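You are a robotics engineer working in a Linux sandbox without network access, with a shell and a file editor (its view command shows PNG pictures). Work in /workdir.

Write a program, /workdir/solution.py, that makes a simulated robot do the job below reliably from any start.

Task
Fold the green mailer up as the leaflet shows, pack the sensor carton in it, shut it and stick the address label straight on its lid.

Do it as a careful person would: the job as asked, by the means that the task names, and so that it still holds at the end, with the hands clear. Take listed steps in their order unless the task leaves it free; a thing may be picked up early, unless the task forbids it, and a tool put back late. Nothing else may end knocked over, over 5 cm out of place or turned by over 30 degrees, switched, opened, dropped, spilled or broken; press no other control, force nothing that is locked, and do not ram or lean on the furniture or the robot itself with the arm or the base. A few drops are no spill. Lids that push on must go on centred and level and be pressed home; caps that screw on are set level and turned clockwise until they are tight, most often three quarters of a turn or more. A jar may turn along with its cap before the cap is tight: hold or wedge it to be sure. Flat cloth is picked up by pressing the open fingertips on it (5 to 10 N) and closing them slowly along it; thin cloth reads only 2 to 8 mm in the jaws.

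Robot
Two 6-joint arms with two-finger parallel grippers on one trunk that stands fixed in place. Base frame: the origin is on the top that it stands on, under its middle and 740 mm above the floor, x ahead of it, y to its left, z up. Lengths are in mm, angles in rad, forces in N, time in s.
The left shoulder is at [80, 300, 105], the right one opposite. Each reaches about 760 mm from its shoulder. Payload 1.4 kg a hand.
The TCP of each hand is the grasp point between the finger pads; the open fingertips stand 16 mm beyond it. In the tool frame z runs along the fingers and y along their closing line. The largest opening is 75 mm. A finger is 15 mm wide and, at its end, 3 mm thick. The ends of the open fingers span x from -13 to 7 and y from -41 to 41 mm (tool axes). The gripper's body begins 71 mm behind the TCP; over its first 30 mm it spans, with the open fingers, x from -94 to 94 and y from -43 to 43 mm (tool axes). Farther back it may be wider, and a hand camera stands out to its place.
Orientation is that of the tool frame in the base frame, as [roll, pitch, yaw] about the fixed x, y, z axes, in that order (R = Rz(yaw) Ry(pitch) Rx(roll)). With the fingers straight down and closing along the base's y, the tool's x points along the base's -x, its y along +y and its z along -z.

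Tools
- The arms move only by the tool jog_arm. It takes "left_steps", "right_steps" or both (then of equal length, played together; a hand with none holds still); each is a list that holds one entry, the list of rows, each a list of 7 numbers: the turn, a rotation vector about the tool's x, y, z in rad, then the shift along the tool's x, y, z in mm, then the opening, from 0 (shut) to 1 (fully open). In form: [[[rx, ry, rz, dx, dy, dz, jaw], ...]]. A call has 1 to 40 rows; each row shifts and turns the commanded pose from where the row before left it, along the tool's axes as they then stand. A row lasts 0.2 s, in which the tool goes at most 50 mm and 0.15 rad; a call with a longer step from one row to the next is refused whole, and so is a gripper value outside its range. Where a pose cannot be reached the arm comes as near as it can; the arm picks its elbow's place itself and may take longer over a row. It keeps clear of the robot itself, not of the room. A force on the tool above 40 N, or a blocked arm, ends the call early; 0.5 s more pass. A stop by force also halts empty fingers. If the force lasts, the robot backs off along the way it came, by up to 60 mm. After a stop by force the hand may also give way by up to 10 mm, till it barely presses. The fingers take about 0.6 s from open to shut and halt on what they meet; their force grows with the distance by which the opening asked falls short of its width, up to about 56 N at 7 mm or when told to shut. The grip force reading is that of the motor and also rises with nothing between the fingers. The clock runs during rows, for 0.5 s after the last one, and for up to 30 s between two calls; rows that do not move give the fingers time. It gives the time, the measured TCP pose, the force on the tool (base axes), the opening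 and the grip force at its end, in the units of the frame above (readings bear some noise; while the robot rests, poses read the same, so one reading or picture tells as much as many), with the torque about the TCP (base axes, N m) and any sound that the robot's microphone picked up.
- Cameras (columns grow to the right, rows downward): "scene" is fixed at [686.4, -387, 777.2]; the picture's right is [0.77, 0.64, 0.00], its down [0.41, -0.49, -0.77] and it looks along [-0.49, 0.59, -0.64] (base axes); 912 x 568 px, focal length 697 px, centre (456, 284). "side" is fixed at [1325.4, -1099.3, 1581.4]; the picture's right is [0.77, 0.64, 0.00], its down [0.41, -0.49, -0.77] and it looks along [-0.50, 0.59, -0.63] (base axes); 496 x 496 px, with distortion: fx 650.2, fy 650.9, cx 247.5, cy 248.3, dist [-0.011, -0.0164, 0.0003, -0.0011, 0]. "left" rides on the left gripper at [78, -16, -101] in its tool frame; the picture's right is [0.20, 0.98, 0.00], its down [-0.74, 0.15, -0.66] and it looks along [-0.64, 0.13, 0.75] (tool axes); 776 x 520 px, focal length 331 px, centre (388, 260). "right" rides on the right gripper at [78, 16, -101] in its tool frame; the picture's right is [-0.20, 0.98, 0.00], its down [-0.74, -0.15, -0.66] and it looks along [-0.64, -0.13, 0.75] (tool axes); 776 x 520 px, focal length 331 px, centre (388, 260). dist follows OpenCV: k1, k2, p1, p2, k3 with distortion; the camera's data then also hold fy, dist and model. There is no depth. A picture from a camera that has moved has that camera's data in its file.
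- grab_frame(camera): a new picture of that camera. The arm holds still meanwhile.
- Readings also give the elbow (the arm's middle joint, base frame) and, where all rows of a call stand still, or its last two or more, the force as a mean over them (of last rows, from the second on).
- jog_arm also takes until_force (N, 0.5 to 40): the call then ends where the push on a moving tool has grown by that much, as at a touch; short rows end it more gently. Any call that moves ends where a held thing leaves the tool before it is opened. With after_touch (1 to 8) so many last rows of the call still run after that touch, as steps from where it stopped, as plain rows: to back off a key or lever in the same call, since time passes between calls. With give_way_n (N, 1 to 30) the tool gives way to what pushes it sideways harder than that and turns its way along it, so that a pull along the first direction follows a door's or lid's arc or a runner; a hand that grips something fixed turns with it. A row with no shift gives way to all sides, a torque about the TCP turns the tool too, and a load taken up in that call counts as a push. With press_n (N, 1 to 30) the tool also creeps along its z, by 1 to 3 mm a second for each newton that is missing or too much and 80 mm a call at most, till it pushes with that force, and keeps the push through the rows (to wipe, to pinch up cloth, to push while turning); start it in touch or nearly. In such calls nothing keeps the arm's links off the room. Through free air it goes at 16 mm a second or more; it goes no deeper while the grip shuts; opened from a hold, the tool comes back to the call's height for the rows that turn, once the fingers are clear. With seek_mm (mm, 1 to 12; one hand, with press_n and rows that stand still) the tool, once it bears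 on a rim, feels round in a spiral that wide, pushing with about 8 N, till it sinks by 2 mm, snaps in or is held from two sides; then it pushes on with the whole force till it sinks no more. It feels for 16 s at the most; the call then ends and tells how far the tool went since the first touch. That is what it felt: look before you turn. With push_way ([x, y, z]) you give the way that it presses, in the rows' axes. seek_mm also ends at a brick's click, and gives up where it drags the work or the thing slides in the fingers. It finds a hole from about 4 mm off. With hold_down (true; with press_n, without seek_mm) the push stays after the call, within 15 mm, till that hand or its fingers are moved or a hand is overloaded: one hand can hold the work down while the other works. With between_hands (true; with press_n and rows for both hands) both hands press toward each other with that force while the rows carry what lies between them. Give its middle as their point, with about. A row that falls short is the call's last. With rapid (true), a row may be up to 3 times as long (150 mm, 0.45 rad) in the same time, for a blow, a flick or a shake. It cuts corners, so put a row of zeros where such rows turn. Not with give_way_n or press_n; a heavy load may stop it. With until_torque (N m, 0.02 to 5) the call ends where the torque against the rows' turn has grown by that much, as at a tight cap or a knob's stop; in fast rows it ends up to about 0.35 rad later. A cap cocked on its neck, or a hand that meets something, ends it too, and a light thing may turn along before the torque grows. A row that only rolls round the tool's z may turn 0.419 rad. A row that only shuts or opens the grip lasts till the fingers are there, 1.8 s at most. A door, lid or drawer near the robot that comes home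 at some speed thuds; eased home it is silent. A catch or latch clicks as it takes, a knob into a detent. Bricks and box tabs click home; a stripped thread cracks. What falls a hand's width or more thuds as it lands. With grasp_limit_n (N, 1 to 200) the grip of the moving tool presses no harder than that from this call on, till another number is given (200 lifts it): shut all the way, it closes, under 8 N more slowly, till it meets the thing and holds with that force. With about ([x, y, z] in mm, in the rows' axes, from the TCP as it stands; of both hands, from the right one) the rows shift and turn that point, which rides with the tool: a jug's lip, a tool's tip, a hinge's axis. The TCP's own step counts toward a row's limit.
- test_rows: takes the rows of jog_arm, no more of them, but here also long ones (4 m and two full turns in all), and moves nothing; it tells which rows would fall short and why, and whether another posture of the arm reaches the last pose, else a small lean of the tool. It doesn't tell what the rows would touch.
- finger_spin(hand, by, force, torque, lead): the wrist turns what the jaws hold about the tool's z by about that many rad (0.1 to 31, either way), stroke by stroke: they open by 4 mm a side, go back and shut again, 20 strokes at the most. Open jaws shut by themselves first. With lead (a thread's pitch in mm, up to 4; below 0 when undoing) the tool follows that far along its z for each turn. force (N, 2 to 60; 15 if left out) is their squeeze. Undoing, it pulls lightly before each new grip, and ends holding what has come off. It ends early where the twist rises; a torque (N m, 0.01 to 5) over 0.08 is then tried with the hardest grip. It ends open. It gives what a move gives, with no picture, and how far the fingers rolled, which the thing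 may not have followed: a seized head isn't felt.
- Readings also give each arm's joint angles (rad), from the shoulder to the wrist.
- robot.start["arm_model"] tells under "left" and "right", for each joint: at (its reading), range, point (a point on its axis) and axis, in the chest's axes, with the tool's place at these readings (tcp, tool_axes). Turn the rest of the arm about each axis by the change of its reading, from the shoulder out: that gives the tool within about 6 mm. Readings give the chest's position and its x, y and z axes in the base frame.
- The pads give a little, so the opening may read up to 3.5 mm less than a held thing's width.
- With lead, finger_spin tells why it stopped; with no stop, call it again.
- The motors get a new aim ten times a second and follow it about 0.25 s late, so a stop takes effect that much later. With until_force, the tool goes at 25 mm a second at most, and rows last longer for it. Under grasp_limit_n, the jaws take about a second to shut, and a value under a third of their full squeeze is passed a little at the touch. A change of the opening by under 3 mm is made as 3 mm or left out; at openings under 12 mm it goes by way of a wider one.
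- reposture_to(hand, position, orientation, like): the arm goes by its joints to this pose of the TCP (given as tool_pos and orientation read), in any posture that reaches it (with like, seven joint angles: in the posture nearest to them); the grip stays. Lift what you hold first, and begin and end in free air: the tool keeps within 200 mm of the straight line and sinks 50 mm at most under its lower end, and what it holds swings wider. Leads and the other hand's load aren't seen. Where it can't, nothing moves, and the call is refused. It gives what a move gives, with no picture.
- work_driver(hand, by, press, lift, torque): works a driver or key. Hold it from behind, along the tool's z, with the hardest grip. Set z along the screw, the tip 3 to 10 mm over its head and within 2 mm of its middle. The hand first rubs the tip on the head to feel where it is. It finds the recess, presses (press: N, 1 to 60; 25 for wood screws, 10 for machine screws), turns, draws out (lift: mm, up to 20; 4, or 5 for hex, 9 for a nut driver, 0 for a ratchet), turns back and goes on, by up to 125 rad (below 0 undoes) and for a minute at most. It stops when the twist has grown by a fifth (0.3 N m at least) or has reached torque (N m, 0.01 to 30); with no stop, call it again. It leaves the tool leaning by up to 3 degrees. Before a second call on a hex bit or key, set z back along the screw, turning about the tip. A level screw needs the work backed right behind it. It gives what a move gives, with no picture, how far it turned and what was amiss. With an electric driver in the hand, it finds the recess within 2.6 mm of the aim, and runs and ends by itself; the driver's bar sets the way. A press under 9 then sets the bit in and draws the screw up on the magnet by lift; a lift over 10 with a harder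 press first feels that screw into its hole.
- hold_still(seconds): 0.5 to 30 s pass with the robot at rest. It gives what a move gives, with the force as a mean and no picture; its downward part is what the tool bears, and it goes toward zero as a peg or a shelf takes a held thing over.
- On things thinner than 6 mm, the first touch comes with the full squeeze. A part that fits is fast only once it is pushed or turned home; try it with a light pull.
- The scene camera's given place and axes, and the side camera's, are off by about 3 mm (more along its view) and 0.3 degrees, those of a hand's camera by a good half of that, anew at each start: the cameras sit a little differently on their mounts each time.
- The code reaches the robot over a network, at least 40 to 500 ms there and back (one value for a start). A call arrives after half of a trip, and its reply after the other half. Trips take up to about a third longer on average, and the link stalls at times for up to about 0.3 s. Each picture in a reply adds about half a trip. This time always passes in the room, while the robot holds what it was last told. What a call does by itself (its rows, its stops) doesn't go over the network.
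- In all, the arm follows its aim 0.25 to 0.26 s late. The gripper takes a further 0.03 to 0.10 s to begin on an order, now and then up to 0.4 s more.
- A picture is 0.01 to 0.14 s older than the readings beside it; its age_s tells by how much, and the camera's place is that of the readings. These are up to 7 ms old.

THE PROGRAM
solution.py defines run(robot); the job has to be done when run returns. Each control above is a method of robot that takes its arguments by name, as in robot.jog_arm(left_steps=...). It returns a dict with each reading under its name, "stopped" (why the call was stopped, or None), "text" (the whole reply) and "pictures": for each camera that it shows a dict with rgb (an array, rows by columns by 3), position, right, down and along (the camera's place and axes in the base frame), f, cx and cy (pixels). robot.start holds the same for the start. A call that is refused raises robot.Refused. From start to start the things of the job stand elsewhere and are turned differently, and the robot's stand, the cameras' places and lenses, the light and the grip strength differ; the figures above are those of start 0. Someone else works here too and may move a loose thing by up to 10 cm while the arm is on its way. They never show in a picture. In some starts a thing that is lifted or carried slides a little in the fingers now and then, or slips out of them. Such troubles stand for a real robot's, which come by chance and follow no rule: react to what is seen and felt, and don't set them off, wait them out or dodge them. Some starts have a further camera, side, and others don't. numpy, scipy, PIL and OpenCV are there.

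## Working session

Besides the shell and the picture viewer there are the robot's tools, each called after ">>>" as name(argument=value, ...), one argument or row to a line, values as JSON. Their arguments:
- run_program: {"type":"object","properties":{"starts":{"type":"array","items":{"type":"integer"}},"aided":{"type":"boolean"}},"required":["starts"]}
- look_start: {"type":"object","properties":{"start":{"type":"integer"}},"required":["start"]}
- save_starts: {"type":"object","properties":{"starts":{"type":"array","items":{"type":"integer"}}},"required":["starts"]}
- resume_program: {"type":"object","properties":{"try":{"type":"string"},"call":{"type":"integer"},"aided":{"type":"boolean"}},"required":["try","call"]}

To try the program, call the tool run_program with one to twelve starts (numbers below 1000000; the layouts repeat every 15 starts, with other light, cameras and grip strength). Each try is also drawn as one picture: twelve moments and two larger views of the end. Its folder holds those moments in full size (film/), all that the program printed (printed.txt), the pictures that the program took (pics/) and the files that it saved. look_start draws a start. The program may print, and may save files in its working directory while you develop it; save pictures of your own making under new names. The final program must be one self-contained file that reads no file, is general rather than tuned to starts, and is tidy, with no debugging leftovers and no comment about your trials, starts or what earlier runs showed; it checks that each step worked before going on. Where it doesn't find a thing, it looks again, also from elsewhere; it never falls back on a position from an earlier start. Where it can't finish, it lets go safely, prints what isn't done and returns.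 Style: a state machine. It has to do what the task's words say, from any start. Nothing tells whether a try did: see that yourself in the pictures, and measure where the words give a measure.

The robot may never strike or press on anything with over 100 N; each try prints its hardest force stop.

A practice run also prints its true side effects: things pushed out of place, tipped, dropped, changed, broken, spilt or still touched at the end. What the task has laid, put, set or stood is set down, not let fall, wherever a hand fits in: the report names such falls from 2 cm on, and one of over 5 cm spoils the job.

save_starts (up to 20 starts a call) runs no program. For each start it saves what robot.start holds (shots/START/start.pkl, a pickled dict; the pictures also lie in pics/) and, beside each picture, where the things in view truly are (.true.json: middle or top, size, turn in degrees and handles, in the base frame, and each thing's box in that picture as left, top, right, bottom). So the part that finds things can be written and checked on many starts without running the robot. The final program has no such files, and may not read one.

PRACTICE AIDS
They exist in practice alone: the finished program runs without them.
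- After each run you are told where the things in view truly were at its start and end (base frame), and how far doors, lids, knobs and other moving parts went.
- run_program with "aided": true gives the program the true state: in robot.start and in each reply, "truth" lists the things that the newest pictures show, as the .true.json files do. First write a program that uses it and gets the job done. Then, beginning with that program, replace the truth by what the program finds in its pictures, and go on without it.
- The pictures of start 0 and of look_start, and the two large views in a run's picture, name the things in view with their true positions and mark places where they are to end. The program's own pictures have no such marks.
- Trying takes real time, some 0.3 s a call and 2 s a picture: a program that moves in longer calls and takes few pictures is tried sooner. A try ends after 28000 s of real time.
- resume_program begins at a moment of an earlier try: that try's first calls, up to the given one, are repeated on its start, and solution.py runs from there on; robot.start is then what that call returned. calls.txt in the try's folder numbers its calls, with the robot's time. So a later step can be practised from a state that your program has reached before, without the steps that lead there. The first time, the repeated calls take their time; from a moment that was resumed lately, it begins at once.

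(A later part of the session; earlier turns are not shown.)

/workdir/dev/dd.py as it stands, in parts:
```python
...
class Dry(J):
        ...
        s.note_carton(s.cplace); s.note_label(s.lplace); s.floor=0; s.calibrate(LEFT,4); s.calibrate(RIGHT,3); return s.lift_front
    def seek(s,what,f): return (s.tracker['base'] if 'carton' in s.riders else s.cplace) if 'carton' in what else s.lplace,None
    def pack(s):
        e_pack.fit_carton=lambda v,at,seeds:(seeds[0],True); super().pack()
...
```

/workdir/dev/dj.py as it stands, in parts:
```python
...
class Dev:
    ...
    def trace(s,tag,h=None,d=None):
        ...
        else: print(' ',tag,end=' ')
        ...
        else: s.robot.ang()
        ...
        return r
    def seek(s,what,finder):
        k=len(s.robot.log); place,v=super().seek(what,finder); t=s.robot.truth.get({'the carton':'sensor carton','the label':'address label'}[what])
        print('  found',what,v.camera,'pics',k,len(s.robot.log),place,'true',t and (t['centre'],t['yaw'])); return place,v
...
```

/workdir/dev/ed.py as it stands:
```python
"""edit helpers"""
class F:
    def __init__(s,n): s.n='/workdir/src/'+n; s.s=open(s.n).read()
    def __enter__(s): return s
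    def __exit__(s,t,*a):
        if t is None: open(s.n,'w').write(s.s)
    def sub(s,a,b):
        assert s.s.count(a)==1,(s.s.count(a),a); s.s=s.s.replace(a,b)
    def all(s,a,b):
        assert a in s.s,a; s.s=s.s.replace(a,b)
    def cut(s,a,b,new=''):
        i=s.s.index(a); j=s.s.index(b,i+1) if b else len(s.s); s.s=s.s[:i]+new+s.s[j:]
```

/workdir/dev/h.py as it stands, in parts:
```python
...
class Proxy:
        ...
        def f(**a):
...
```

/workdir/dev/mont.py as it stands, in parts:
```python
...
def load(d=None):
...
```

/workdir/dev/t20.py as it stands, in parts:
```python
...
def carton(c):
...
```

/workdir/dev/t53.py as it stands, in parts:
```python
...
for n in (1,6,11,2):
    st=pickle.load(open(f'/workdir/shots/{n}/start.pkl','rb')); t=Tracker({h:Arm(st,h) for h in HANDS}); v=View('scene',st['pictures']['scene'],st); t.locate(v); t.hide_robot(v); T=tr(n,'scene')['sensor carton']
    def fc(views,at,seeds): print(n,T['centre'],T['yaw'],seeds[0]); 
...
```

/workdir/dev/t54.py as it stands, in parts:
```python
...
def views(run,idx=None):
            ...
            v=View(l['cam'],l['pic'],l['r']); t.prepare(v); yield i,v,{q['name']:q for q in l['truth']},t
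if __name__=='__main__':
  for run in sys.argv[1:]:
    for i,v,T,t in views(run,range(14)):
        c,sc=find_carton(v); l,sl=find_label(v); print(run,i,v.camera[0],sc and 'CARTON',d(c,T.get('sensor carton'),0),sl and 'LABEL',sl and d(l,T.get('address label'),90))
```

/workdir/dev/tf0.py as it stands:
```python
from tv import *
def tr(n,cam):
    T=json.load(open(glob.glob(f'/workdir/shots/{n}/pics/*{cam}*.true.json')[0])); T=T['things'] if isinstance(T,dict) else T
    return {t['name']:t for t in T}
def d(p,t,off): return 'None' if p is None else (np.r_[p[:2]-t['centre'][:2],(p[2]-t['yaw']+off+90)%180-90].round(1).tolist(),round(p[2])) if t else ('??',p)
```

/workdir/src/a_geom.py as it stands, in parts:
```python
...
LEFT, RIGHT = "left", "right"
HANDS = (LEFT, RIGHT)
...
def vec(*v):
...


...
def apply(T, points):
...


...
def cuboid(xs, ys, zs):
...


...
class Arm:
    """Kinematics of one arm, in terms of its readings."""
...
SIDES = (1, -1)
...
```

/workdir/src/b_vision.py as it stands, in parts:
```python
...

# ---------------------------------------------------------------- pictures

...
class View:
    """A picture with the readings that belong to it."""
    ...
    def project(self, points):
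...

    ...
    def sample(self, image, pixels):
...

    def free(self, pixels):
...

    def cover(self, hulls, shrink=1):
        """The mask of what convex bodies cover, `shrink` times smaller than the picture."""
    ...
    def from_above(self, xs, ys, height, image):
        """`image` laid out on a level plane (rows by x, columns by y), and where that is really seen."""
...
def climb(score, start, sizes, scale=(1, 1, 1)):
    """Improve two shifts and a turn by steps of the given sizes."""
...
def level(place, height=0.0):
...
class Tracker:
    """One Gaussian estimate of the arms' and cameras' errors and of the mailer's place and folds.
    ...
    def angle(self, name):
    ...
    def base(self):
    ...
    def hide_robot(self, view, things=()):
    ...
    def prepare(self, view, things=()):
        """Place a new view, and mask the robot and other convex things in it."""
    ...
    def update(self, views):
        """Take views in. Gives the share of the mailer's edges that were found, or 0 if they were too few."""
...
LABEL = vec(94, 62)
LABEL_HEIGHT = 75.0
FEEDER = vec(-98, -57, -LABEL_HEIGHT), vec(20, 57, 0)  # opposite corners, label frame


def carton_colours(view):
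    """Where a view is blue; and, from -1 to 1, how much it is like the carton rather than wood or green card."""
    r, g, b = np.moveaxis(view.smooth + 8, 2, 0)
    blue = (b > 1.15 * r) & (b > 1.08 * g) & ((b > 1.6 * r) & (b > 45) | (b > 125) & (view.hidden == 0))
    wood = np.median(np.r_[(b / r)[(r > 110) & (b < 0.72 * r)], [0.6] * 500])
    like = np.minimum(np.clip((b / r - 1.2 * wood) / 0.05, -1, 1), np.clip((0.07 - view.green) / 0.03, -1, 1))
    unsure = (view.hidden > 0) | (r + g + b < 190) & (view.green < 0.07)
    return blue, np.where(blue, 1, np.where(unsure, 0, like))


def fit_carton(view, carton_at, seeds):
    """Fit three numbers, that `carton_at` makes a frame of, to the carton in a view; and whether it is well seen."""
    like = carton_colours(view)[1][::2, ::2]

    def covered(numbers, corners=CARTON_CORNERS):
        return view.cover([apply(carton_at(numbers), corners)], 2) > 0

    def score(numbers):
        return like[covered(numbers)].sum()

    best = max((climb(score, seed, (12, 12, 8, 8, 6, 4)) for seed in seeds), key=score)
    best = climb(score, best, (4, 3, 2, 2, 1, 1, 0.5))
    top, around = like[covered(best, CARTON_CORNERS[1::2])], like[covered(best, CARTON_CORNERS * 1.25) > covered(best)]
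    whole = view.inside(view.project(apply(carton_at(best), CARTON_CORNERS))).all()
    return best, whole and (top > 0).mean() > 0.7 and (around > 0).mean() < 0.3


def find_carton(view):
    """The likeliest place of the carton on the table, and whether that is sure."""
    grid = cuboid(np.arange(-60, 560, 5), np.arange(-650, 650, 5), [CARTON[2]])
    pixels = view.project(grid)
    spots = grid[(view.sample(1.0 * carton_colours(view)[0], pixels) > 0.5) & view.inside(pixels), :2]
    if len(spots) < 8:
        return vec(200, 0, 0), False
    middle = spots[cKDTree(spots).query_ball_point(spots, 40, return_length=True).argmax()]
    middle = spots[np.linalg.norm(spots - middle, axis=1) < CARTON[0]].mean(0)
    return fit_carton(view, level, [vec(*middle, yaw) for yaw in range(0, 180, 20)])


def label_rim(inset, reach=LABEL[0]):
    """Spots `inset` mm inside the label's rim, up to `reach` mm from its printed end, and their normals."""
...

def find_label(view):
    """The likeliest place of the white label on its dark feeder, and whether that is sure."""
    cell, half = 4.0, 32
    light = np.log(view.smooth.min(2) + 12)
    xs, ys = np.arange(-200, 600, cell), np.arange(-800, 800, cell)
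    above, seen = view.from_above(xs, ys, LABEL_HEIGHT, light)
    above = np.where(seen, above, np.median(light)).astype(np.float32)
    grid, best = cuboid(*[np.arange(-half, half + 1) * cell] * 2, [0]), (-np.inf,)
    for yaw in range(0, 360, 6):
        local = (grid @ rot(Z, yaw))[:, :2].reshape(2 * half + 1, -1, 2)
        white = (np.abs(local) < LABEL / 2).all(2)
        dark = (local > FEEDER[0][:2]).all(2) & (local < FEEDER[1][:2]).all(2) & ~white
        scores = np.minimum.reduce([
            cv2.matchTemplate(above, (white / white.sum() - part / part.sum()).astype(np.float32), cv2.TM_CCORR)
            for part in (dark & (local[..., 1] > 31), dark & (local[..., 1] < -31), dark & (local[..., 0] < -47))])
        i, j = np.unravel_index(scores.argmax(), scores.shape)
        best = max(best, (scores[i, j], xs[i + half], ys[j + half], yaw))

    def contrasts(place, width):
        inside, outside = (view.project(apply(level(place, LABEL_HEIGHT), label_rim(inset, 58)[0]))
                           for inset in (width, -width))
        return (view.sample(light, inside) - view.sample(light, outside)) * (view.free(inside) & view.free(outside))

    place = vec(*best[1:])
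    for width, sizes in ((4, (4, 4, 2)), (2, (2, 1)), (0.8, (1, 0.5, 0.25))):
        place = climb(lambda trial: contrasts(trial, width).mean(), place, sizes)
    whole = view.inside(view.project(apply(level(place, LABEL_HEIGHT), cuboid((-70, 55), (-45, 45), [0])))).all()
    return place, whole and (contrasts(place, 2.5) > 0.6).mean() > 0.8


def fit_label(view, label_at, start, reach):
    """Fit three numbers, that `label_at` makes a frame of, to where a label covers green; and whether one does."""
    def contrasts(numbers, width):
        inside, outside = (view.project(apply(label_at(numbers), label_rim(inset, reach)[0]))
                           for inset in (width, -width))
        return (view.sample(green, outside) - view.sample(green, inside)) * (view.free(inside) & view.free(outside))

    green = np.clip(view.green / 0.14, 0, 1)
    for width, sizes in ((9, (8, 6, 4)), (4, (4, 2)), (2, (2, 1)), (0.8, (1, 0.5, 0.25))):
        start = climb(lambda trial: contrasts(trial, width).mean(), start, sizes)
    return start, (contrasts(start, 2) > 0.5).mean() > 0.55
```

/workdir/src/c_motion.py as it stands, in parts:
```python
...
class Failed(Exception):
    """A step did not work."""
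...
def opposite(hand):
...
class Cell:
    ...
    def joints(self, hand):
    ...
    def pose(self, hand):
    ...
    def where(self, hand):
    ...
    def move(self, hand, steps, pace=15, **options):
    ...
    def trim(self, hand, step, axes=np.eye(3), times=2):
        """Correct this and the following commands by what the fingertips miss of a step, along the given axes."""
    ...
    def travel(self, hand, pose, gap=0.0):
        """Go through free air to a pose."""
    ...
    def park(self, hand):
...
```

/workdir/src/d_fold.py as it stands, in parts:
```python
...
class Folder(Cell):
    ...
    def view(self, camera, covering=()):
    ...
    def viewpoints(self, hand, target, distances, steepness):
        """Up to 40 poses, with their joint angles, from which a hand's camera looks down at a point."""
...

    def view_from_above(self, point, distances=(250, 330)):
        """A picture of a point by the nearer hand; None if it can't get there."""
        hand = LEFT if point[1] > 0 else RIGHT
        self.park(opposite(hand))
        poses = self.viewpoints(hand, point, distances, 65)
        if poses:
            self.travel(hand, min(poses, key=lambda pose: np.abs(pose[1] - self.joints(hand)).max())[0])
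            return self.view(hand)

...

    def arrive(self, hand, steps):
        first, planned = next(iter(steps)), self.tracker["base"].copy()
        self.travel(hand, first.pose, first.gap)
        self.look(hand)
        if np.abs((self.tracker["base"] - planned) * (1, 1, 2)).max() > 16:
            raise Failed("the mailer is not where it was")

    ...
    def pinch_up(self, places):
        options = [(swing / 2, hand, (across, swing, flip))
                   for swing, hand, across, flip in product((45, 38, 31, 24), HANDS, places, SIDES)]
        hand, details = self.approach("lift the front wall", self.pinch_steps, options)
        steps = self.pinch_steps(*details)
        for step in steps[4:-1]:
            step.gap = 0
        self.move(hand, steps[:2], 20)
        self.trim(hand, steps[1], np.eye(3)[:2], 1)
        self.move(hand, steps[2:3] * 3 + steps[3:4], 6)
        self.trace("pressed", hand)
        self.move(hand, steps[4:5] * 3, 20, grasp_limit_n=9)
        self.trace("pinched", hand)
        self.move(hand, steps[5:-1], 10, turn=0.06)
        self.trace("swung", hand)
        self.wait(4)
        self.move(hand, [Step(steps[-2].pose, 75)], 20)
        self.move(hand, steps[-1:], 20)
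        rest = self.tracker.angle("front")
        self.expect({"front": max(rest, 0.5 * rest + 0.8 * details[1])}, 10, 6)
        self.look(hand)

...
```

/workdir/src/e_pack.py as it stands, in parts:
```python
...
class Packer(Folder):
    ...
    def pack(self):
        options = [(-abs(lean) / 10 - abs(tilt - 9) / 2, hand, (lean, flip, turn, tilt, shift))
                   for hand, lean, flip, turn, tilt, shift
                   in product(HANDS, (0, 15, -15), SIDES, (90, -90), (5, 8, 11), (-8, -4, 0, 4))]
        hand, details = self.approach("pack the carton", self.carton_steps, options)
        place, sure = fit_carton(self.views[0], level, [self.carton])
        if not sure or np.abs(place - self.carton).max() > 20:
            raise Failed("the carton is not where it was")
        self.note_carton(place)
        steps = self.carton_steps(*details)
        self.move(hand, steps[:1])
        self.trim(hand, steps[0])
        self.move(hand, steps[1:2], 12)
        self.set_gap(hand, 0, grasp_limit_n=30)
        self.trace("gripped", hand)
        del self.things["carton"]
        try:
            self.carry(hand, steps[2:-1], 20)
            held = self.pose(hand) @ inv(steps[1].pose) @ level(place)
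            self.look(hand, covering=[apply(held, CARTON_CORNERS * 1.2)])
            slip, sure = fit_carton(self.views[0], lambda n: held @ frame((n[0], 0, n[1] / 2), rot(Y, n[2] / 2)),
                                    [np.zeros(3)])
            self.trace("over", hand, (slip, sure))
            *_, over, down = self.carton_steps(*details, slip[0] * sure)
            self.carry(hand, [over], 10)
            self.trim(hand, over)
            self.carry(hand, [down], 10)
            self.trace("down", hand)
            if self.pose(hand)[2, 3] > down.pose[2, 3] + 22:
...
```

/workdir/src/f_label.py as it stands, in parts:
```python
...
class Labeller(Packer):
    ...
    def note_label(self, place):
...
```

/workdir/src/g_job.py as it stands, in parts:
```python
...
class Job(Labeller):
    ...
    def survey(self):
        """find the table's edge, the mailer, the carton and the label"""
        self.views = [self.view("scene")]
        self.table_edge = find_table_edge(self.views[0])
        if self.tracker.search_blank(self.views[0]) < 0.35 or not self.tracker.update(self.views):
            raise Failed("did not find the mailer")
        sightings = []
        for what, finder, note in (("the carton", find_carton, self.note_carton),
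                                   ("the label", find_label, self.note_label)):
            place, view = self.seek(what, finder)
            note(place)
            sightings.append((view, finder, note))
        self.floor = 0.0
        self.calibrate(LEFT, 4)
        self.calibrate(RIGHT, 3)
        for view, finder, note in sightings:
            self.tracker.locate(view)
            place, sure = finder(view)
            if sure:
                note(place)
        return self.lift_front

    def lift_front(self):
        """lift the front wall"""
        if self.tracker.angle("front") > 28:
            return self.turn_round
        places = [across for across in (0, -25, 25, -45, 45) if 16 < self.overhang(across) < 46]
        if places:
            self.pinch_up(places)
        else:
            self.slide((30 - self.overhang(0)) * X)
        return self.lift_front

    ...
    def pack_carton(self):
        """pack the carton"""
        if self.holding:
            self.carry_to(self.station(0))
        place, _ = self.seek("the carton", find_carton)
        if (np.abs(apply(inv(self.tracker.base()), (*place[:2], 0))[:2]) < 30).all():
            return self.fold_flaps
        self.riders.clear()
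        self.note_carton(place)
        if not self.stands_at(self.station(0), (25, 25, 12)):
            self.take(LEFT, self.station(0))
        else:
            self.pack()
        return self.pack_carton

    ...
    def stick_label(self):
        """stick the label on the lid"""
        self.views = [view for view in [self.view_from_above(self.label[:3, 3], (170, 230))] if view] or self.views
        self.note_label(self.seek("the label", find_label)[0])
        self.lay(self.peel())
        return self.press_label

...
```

```bash
cd /workdir/dev; cat > t56.py <<'E'
from t54 import *
import b_vision,re,inspect,tv
src=inspect.getsource(b_vision.find_label).replace("return place, whole and (contrasts(place, 2.5) > 0.6).mean() > 0.8","return place,best[0],whole,(contrasts(place,2.5)>0.6).mean()")
exec(src,b_vision.__dict__)
def rep(tag,v,t):
    p,s,w,c=b_vision.find_label(v); e=p[:2]-t['centre'][:2]
    ok=np.linalg.norm(e)<70
    if ok or s>.45: print(tag,'TRUE ' if ok else 'false',p.round(),e.round() if ok else '',f'{s:.2f} {int(w)} {c:.2f}')
if sys.argv[1]=='s':
  for n in range(15):
    S=pickle.load(open(f'/workdir/shots/{n}/start.pkl','rb')); arms={h:Arm(S,h) for h in HANDS}; t=Tracker(arms); v=t.prepare(View('scene',S['pictures']['scene'],S)); T={}
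    for cam in('scene','left','right'): T.update(tr(n,cam))
    rep(f's{n}',v,T.get('address label',dict(centre=[110,565])))
else:
  for run in sys.argv[1:]:
    for i,v,T,t in views(run,range(26)):
        if 'address label' in T: rep(f'{run} {i}{v.camera[0]}',v,T['address label'])
E
python3 t56.py s > /tmp/o1 2>&1 & python3 t56.py 056_0 055_6 055_2; wait; cat /tmp/o1
```

```text
056_0 0s false [384. -13. 180.]  0.70 1 0.34
056_0 1r false [ 130. -129.   89.]  0.51 0 0.39
056_0 2r false [ 305. -254.   95.]  0.58 0 0.00
056_0 3r false [ -55. -475.  219.]  0.80 1 0.06
056_0 4r false [ -49. -494.  179.]  0.86 1 0.48
056_0 5r false [ -59. -499.  187.]  0.86 1 0.41
056_0 6r false [316.  23. 179.]  0.52 1 0.03
056_0 7l false [316.  53. 164.]  0.51 0 0.05
056_0 8r false [345. -73. 222.]  0.55 0 0.03
056_0 9l false [346. -21. 181.]  0.65 1 0.29
056_0 10l TRUE  [142. 551. 177.] [4. 1.] 0.91 1 0.46
056_0 11l TRUE  [136. 551.  -5.] [-2.  1.] 0.59 1 0.67
056_0 12l false [307. 498. 197.]  0.49 0 0.09
056_0 13l false [443. -16. 261.]  0.66 0 0.00
056_0 14s false [384. -13. 180.]  0.72 1 0.34
056_0 15r false [299. 314. 180.]  0.52 1 0.34
056_0 16s TRUE  [141. 551.  -2.] [3. 1.] 0.87 1 0.99
056_0 17s TRUE  [141. 551.  -2.] [3. 1.] 0.87 1 0.99
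056_0 20r false [308. -30. 234.]  0.62 0 0.05
056_0 21l false [456. 114.  93.]  0.67 1 0.00
056_0 22l false [320.  49. 156.]  0.52 0 0.00
056_0 23r false [  69. -549.   88.]  0.54 0 0.27
056_0 24l TRUE  [149. 570.  86.] [11. 20.] 0.61 0 0.34
056_0 25r false [ -72. -531.  211.]  0.71 0 0.11
055_6 0s TRUE  [124. 550. 181.] [5. 3.] 0.82 1 0.66
055_6 1r false [ 144. -126.   91.]  0.55 0 0.38
055_6 2r false [ 145. -126.   92.]  0.54 1 0.37
055_6 3r false [137. -98.  91.]  0.59 1 0.39
055_6 4r false [318. -26. 254.]  0.81 0 0.09
055_6 5l false [464. 126.  95.]  0.67 1 0.00
055_6 6l false [332.  44. 142.]  0.60 0 0.04
055_6 7r false [ 310. -277.  224.]  0.60 0 0.03
055_6 8l TRUE  [144. 565. 271.] [26. 18.] 0.77 0 0.00
055_6 9r false [ -74. -546.  238.]  0.68 0 0.08
055_6 10l TRUE  [118. 541.   1.] [-1. -6.] 0.73 1 0.32
055_6 12l TRUE  [128. 552.   1.] [10.  4.] 0.83 0 0.34
055_6 13l TRUE  [106. 550. 180.] [-13.   3.] 0.80 1 0.33
055_6 14s false [292. 260. 180.]  0.61 1 0.34
055_6 15r false [470. 131.  69.]  0.78 1 0.00
055_6 16s false [468. 608.  61.]  0.51 1 0.38
055_6 17s false [466. 607.  54.]  0.48 1 0.33
055_6 18r false [370. -64.  97.]  0.74 1 0.03
055_6 19r false [361. -42. 109.]  0.71 1 0.00
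055_6 20r false [368. -30.  98.]  0.69 1 0.00
055_6 21r false [429. -30. 129.]  0.52 1 0.00
055_6 22l false [465. 134.  96.]  0.69 0 0.00
055_6 23l false [332.  37. 136.]  0.60 0 0.05
055_6 24r false [ 315. -277.  212.]  0.60 0 0.04
055_6 25l TRUE  [148. 556. 270.] [29.  9.] 0.70 0 0.00
055_2 0s TRUE  [ 82. 583.  -1.] [-5. -3.] 0.88 1 1.00
055_2 1r false [ 89. -82.  91.]  0.55 1 0.44
055_2 2r false [  78. -120.   40.]  0.58 0 0.08
055_2 3r false [240. 156. 179.]  0.53 0 0.34
055_2 4l false [284.  -2. 179.]  0.69 1 0.18
055_2 5r false [ 173. -278.   60.]  0.50 1 0.03
055_2 6l false [282.  86. 121.]  0.54 0 0.00
055_2 7r false [ 170. -307.    2.]  0.59 0 0.19
055_2 8l false [435. 142. 242.]  0.50 0 0.00
055_2 9r false [  23. -612.   90.]  0.80 1 0.39
055_2 10l TRUE  [ 92. 567.   1.] [  5. -19.] 0.58 1 1.00
055_2 11r false [ 400. -526.  178.]  0.48 1 0.18
055_2 12l TRUE  [ 92. 565. 178.] [  5. -21.] 0.73 0 1.00
055_2 13s TRUE  [ 82. 583.  -1.] [-5. -3.] 0.73 1 1.00
055_2 14r false [ 89. -90.  91.]  0.56 1 0.44
055_2 15r false [  78. -139.   44.]  0.58 0 0.04
055_2 16l false [282.  12. 180.]  0.68 1 0.20
055_2 17r false [ 176. -281.   57.]  0.49 1 0.04
055_2 18l false [277.  83. 149.]  0.53 0 0.00
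055_2 19r false [ 171. -307.    1.]  0.58 0 0.20
055_2 20l false [432. 143. 247.]  0.50 0 0.00
055_2 21r false [  21. -613.   91.]  0.81 1 0.54
055_2 22l TRUE  [ 92. 566.   0.] [  5. -20.] 0.60 1 1.00
055_2 23r false [ 398. -528.  177.]  0.49 1 0.11
055_2 24l TRUE  [ 92. 564. 179.] [  5. -22.] 0.69 0 0.99
055_2 25s TRUE  [ 82. 583.  -1.] [-5. -3.] 0.74 1 1.00
Traceback (most recent call last):
  File "/workdir/dev/t56.py", line 12, in <module>
    for cam in('scene','left','right'): T.update(tr(n,cam))
                                                 ^^
NameError: name 'tr' is not defined. Did you mean: 'tv'?
```

```bash
cd /workdir/dev; cat > /tmp/e.py <<'E'
import sys; sys.path.insert(0,'/workdir/dev')
from ed import F
with F('b_vision.py') as f:
    f.cut("def carton_colours(view):","def fit_carton(",'''def plain_colours(view):
    """From -1 to 1: how much a view is white, grey or blue rather than wood or green card; and how light it is."""
    r, g, b = np.moveaxis(view.smooth + 8, 2, 0)
    wood = (r > 110) & (b < 0.72 * r)
    tint, light = np.median(np.r_[(b / r)[wood], [0.6] * 500]), np.median(np.r_[g[wood], [140] * 500])
    plain = np.minimum((b / r - 1.2 * tint) / 0.05, (0.07 - view.green) / 0.03)
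    return np.clip(plain, -1, 1), np.clip(np.log(g / light / 0.55) / 0.25, -1, 1)


def carton_colours(view):
    """Where a view is blue; and, from -1 to 1, how much it is like the carton."""
    r, g, b = np.moveaxis(view.smooth + 8, 2, 0)
    blue = (b > 1.15 * r) & (b > 1.08 * g) & ((b > 1.6 * r) & (b > 45) | (b > 125) & (view.hidden == 0))
    unsure = (view.hidden > 0) | (r + g + b < 190) & (view.green < 0.07)
    return blue, np.where(blue, 1, np.where(unsure, 0, plain_colours(view)[0]))


''')
    f.sub('''    """The likeliest place of the carton on the table, and whether that is sure."""''','''    """The likeliest place of the carton on the table, if any, and whether that is sure."""''')
    f.sub("        return vec(200, 0, 0), False\n","        return None, False\n")
    f.cut("def find_label(view):","def fit_label(",'''def find_label(view):
    """The likeliest place of the white label on its dark feeder, if any, and whether that is sure."""
    plain, light = plain_colours(view)
    white, dark = (np.where(view.hidden, 0, np.minimum(plain, s * light)).astype(np.float32) for s in SIDES)
    xs, ys = np.arange(-100, 560, 4.0), np.arange(-800, 800, 4.0)
    (whites, seen), (darks, _) = (view.from_above(xs, ys, LABEL_HEIGHT, image) for image in (white, dark))
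    whites, darks = (cv2.blur(1.0 * (image > 0) * seen, (11, 11)) for image in (whites, darks))
    nearby = cv2.blur(darks, (25, 25))
    likely = whites * np.minimum(nearby, 0.4) * (cv2.blur(whites, (41, 41)) < 0.25)
    i, j = np.unravel_index(likely.argmax(), likely.shape)

    def parts(place):
        label, feeder = (view.cover([apply(level(place, LABEL_HEIGHT), corners)], 2)
                         for corners in (LABEL_CORNERS, cuboid(*zip(*FEEDER))))
        return white[::2, ::2][label > 0], dark[::2, ::2][feeder > label]

    def score(place):
        label, feeder = parts(place)
        return 2 * (label + 0.3).sum() + feeder.sum()

    def contrasts(place, width):
        inside, outside = (view.project(apply(level(place, LABEL_HEIGHT), label_rim(inset, 58)[0]))
                           for inset in (width, -width))
        return (view.sample(shade, inside) - view.sample(shade, outside)) * (view.free(inside) & view.free(outside))

    if likely[i, j] < 0.08:
        return None, False
    place = max((climb(score, vec(xs[i], ys[j], yaw), (16, 12, 8, 8, 4)) for yaw in range(-180, 180, 45)), key=score)
    shade = np.log(view.smooth.min(2) + 12)
    for width, sizes in ((4, (4, 4, 2)), (2, (2, 1)), (0.8, (1, 0.5, 0.25))):
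        place = climb(lambda trial: contrasts(trial, width).mean(), place, sizes)
    whole = view.inside(view.project(apply(level(place, LABEL_HEIGHT), LABEL_CORNERS * 1.4))).all()
    matching = min((part > 0).sum() / ((part != 0).sum() + 1) for part in parts(place))
    return (place if matching > 0.4 else None), whole and matching > 0.6 and (contrasts(place, 2.5) > 0.6).mean() > 0.8


''')
    f.sub("LABEL_HEIGHT = 75.0\n","LABEL_CORNERS = cuboid(*np.outer(LABEL, (-0.5, 0.5)), [0])\nLABEL_HEIGHT = 75.0\n")
E
python3 /tmp/e.py; cat > t56.py <<'E'
from t54 import *
from tf0 import tr
import b_vision,re,inspect
src=inspect.getsource(b_vision.find_label).replace("    return (place if","    global info; info=f'{likely[i,j]:.2f} w{int(whole)} m{matching:.2f} c{(contrasts(place,2.5)>0.6).mean():.2f}'\n    return (place if")
exec(src,b_vision.__dict__)
def rep(tag,v,t):
    b_vision.info='-'; p,s=b_vision.find_label(v); vis=v.free(v.project(vec(*t['centre'][:2],75)[None]))[0]
    if p is None:
        if vis: print(tag,'MISS',b_vision.info)
        return
    e=p[:2]-t['centre'][:2]; ok=np.linalg.norm(e)<70
    print(tag,('SURE ' if s else '')+('true' if ok else 'FALSE'),e.round() if ok else p[:2].round(),round(p[2]),b_vision.info)
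if __name__=='__main__':
 if sys.argv[1]=='s':
  for n in range(15):
    S=pickle.load(open(f'/workdir/shots/{n}/start.pkl','rb')); arms={h:Arm(S,h) for h in HANDS}; t=Tracker(arms); v=t.prepare(View('scene',S['pictures']['scene'],S)); T={}
    for cam in('scene','left','right'): T.update(tr(n,cam))
    rep(f's{n}',v,T.get('address label',dict(centre=[110,565])))
 else:
  for run in sys.argv[1:]:
    for i,v,T,t in views(run,range(18)):
        if 'address label' in T: rep(f'{run} {i}{v.camera[0]}',v,T['address label'])
E
python3 t56.py s > /tmp/o1 2>&1 & time python3 t56.py 056_0 055_6 055_2; wait; cat /tmp/o1
```

```text
056_0 0s true [-14.  -6.] -30 0.26 w1 m0.61 c0.06
056_0 1r FALSE [558.  37.] 78 0.24 w1 m0.51 c0.00
056_0 10l MISS -
056_0 11l true [-2.  2.] -2 0.37 w1 m0.74 c0.67
056_0 16s SURE true [3. 1.] -2 0.32 w1 m0.63 c0.99
056_0 17s SURE true [3. 1.] -2 0.33 w1 m0.64 c0.99
055_6 0s MISS 0.18 w1 m0.24 c0.62
055_6 10l true [-2.  2.] 2 0.35 w1 m0.77 c0.67
055_6 12l true [-3.  5.] 2 0.19 w0 m0.59 c0.37
055_6 13l true [-21. -30.] 23 0.13 w0 m0.81 c0.01
055_6 15r true [9. 4.] -2 0.12 w1 m0.73 c0.00
055_2 0s MISS -
055_2 10l SURE true [  5. -19.] 1 0.40 w1 m0.88 c1.00
055_2 12l true [ 18. -21.] 1 0.18 w0 m0.63 c0.54
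055_2 13s true [-16.  -2.] 1 0.15 w1 m0.46 c0.56
s0 true [-22. -12.] -46 0.26 w1 m0.66 c0.06
s1 MISS 0.13 w1 m0.22 c0.00
s2 MISS -
s4 MISS 0.15 w1 m0.30 c0.00
s5 true [-31. -37.] -74 0.24 w1 m0.62 c0.00
s6 MISS 0.19 w1 m0.22 c0.62
s7 FALSE [ 439. -804.] -39 0.25 w1 m0.56 c0.00
s11 true [-29.  -0.] 147 0.14 w1 m0.52 c0.00
s12 true [ -4. -45.] -2 0.11 w1 m0.63 c0.00
s13 MISS 0.09 w1 m0.06 c0.32
s14 true [-23. -11.] -25 0.15 w1 m0.81 c0.00
real	0m17.428s
user	0m20.801s
sys	0m0.826s
```

```bash
cd /workdir/dev; cat > t57.py <<'E'
from t54 import *
from tf0 import tr
ims=[]
def add(v,c):
    p=v.project(vec(c[0]-30,c[1],50)[None])[0]; s=int(v.f*150/np.linalg.norm(v.pose[:3,3]-vec(*c[:2],75)))
    plain,light=plain_colours(v); w,d=np.minimum(plain,light),np.minimum(plain,-light)
    e=np.dstack([(w>0)*255,(plain>0)*80,(d>0)*255]).astype(np.uint8); e[v.hidden>0]//=3
    cr=lambda im:cv2.resize(cv2.getRectSubPix(np.ascontiguousarray(im),(2*s,2*s),tuple(map(float,p))),(190,190))
    ims.append(np.vstack([cr(v.rgb[...,::-1]),cr(e)]))
for n in (0,1,2,4,5,6,7,11,12,13,14):
    S=pickle.load(open(f'/workdir/shots/{n}/start.pkl','rb')); arms={h:Arm(S,h) for h in HANDS}; t=Tracker(arms); v=t.prepare(View('scene',S['pictures']['scene'],S)); T={}
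    for cam in('scene','left','right'): T.update(tr(n,cam))
    add(v,T.get('address label',dict(centre=[110,565]))['centre'])
for run,idx in(('056_0',[10,11]),('055_6',[10,13]),('055_2',[12])):
    for i,v,T,t in views(run,idx): add(v,T['address label']['centre'])
cv2.imwrite('/workdir/v/m.png',np.vstack([np.hstack(ims[:8]),np.hstack(ims[8:16])]))
E
python3 t57.py
```

```text
(no output)
```

View /workdir/v/m.png

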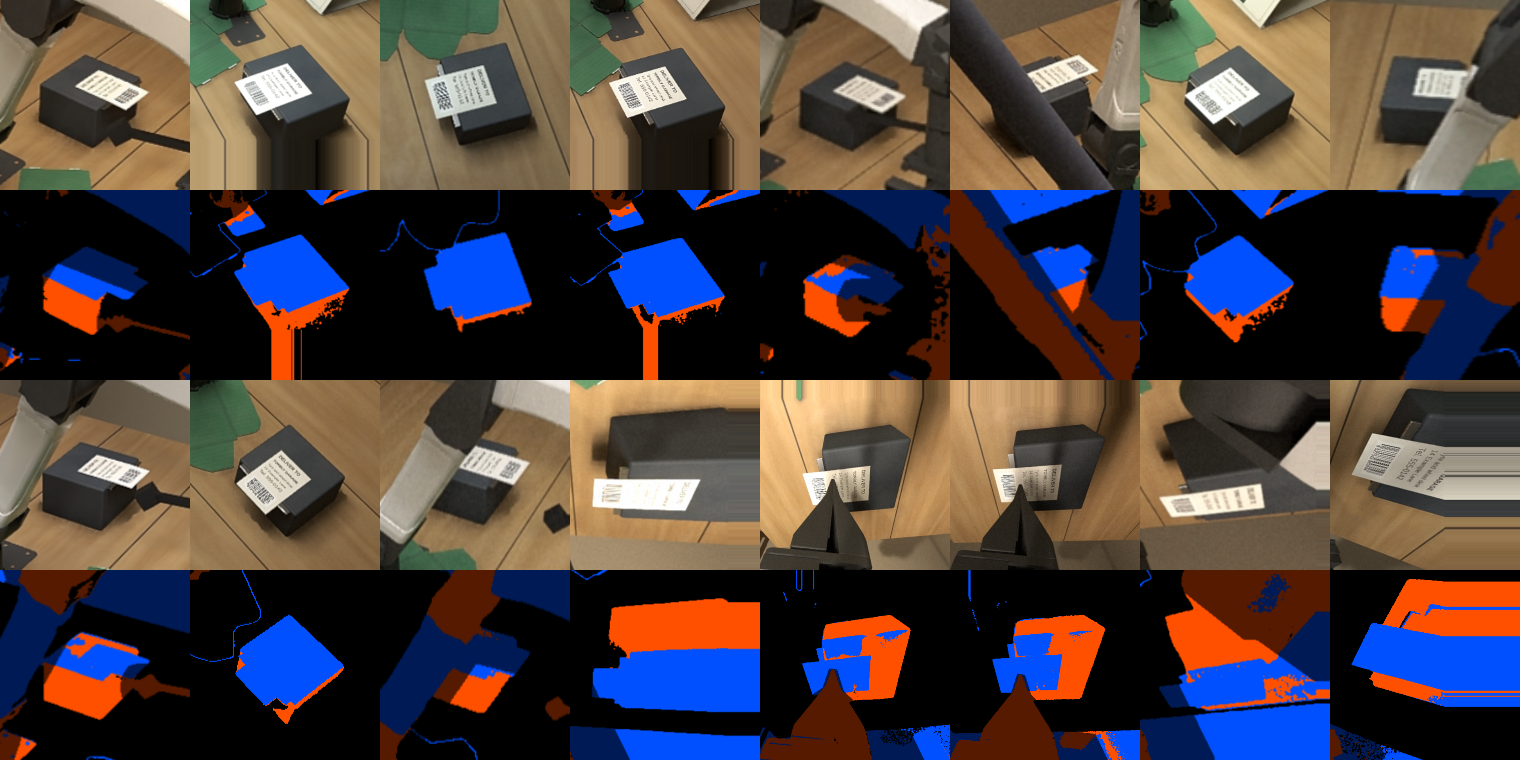

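```bash
cd /workdir/dev; sed -i 's|np.log(g / light / 0.55) / 0.25|np.log(g / light / 0.9) / 0.2|' ../src/b_vision.py; python3 t56.py s > /tmp/o1 2>&1 & python3 t56.py 056_0 055_6 055_2; wait; cat /tmp/o1
```

```text
056_0 0s true [2. 0.] -2 0.24 w1 m0.81 c0.43
056_0 10l true [1. 1.] -2 0.40 w0 m0.91 c0.67
056_0 11l true [-2.  2.] -2 0.36 w1 m0.88 c0.67
056_0 16s SURE true [3. 1.] -2 0.40 w1 m0.69 c0.99
056_0 17s SURE true [3. 1.] -2 0.40 w1 m0.69 c0.99
055_6 0s MISS 0.21 w1 m0.24 c0.62
055_6 10l true [-2.  2.] 2 0.28 w1 m0.72 c0.67
055_6 12l true [9. 4.] -1 0.23 w0 m0.76 c0.39
055_6 13l true [3. 4.] 2 0.40 w1 m0.93 c0.67
055_6 14s FALSE [ 134. -151.] -160 0.16 w1 m0.45 c0.00
055_6 15r true [14.  5.] 3 0.37 w1 m0.55 c0.00
055_6 16s FALSE [ 156. -160.] -159 0.11 w1 m0.55 c0.00
055_6 17s FALSE [ 156. -160.] -159 0.11 w1 m0.55 c0.00
055_2 0s SURE true [-5. -2.] 0 0.40 w1 m0.75 c1.00
055_2 10l true [  5. -20.] 0 0.28 w1 m0.53 c1.00
055_2 12l true [ 18. -21.] 1 0.20 w0 m0.68 c0.54
055_2 13s SURE true [-6. -2.] 0 0.40 w1 m0.76 c1.00
s0 true [-1. -4.] -2 0.19 w1 m0.82 c0.39
s1 SURE true [-7. -2.] 0 0.40 w1 m0.77 c1.00
s2 SURE true [-6. -2.] 0 0.40 w1 m0.75 c1.00
s4 SURE true [3. 1.] 1 0.40 w1 m0.70 c1.00
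s5 true [ 4. -5.] 12 0.16 w1 m0.66 c0.05
s6 MISS 0.23 w1 m0.23 c0.62
s7 SURE true [1. 2.] 2 0.25 w1 m0.67 c1.00
s10 FALSE [525. 499.] -85 0.34 w1 m0.53 c0.00
s11 true [4. 2.] 0 0.26 w1 m0.76 c0.33
s12 SURE true [  8. -12.] 1 0.40 w1 m0.89 c1.00
s13 SURE true [4. 4.] 0 0.40 w1 m0.69 c1.00
```

```bash
cd /workdir/dev; cat > /tmp/e.py <<'E'
import sys; sys.path.insert(0,'/workdir/dev')
from ed import F
with F('b_vision.py') as f:
    f.sub("whole and matching > 0.6 and","whole and matching > 0.5 and")
with F('d_fold.py') as f:
    f.cut("    def view_from_above(","    def arrive(",'''    def view_from_above(self, point, distances=(230, 300)):
        """Pictures of a point by the nearer hand, from a new side: one, or none if it can't get there."""
        hand = LEFT if point[1] > 0 else RIGHT
        self.park(opposite(hand))
        poses = [(np.abs(q - self.joints(hand)).max(), pose) for pose, q in self.viewpoints(hand, point, distances, 65)]
        if not poses:
            return []
        self.travel(hand, min(poses, key=lambda entry: (entry[0] < 0.3, entry[0]))[1])
        return [self.view(hand)]

    def seek(self, what, finder, views):
        """A thing's place and the view that shows it: one of these, else by following hints and searching the table."""
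        spots, hints = list(cuboid((130, 300), range(-520, 521, 260), [40])), []
        spots.sort(key=lambda spot: np.linalg.norm(spot - self.tracker.base()[:3, 3]))
        while spots:
            for view in views:
                self.tracker.hide_robot(view)
                place, sure = finder(view)
                if sure:
                    return place, view
                if place is not None and sum(np.linalg.norm(place[:2] - hint) < 80 for hint in hints) < 3:
                    hints.append(place[:2])
                    spots.insert(0, vec(*place[:2], 40))
            views = self.view_from_above(spots.pop(0))
        raise Failed("did not find " + what)

''')
with F('e_pack.py') as f:
    f.sub("""        place, sure = fit_carton(self.views[0], level, [self.carton])
""","""        self.tracker.hide_robot(self.views[0])
        place, sure = fit_carton(self.views[0], level, [self.carton])
""")
    f.sub("""            slip, sure = fit_carton(""","""            self.tracker.hide_robot(self.views[0])
            slip, sure = fit_carton(""")
with F('g_job.py') as f:
    f.sub("self.seek(what, finder)","self.seek(what, finder, self.views)")
    f.sub('self.seek("the carton", find_carton)','self.seek("the carton", find_carton, self.views)')
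    f.sub("""        self.views = [view for view in [self.view_from_above(self.label[:3, 3], (170, 230))] if view] or self.views
        self.note_label(self.seek("the label", find_label)[0])
""","""        self.note_label(self.seek("the label", find_label, self.view_from_above(self.label[:3, 3], (170, 230)))[0])
""")
E
python3 /tmp/e.py; sed -i 's/def seek(s,what,finder):/def seek(s,what,finder,views):/;s/super().seek(what,finder)/super().seek(what,finder,views)/' dj.py; sed -i 's/def seek(s,what,f):/def seek(s,what,f,v):/;s/def pack(s):/def pack(s):\n        s.tracker.hide_robot=lambda v:0/' dd.py; sed -i 's/^        s.tracker.hide_robot=lambda v:0/        Tracker.hide_robot=lambda *v:0/' dd.py; ./dds.sh 1 2
```

```text
1 slidB7 liftF8 dragM11 foldF1 takeM12 holdB4 raisB12 foldB4 takeM11 foldE5 foldE4 takeM9 foldE5 foldE3 tipM17 takeM11 rollA8 tipM15 takeM5 rollA8 packC1 creaW1 foldT6 presL17 takeL10 pinL10 presL14 <Done.> <robot s 643.4000000000001 cpu 59>
2 slidB13 liftF12 dragM16 foldF4 takeM4 holdB5 raisB16 foldB8 takeM7 foldE4 foldE3 takeM8 foldE5 foldE3 tipM9 takeM7 rollA8 tipM15 takeM1 rollA9 packC1 creaW1 foldT6 presL18 takeL11 pinL11 presL12 <Done.> <robot s 599.6 cpu 63>
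```

```bash
cd /workdir/dev; cat > /tmp/e.py <<'E'
import sys; sys.path.insert(0,'/workdir/dev')
from ed import F
with F('d_fold.py') as f:
    f.sub("""        self.move(hand, steps[:2], 20)
        self.trim(hand, steps[1], np.eye(3)[:2], 1)
        self.move(hand, steps[2:3] * 3 + steps[3:4], 6)
        self.trace("pressed", hand)
""","""        self.move(hand, steps[:2], 20)
        self.trim(hand, steps[1], np.eye(3)[:2], 1)
        outward = self.tracker.base()[:3, 0]
        for _ in range(3):
            self.move(hand, steps[1:2] + steps[2:3] * 3 + steps[3:4], 6)
            self.trace("pressed", hand)
            miss = outward @ apply(steps[3].pose - self.pose(hand), TIP)
            if abs(miss) < 3.5:
                break
            self.move(hand, steps[1:2], 6)
            self.correction[hand] += outward * miss
""")
with F('g_job.py') as f:
    f.sub('if self.tracker.angle("front") > 28:','if self.tracker.angle("front") > 31:')
E
python3 /tmp/e.py
```

```text
(no output)
```

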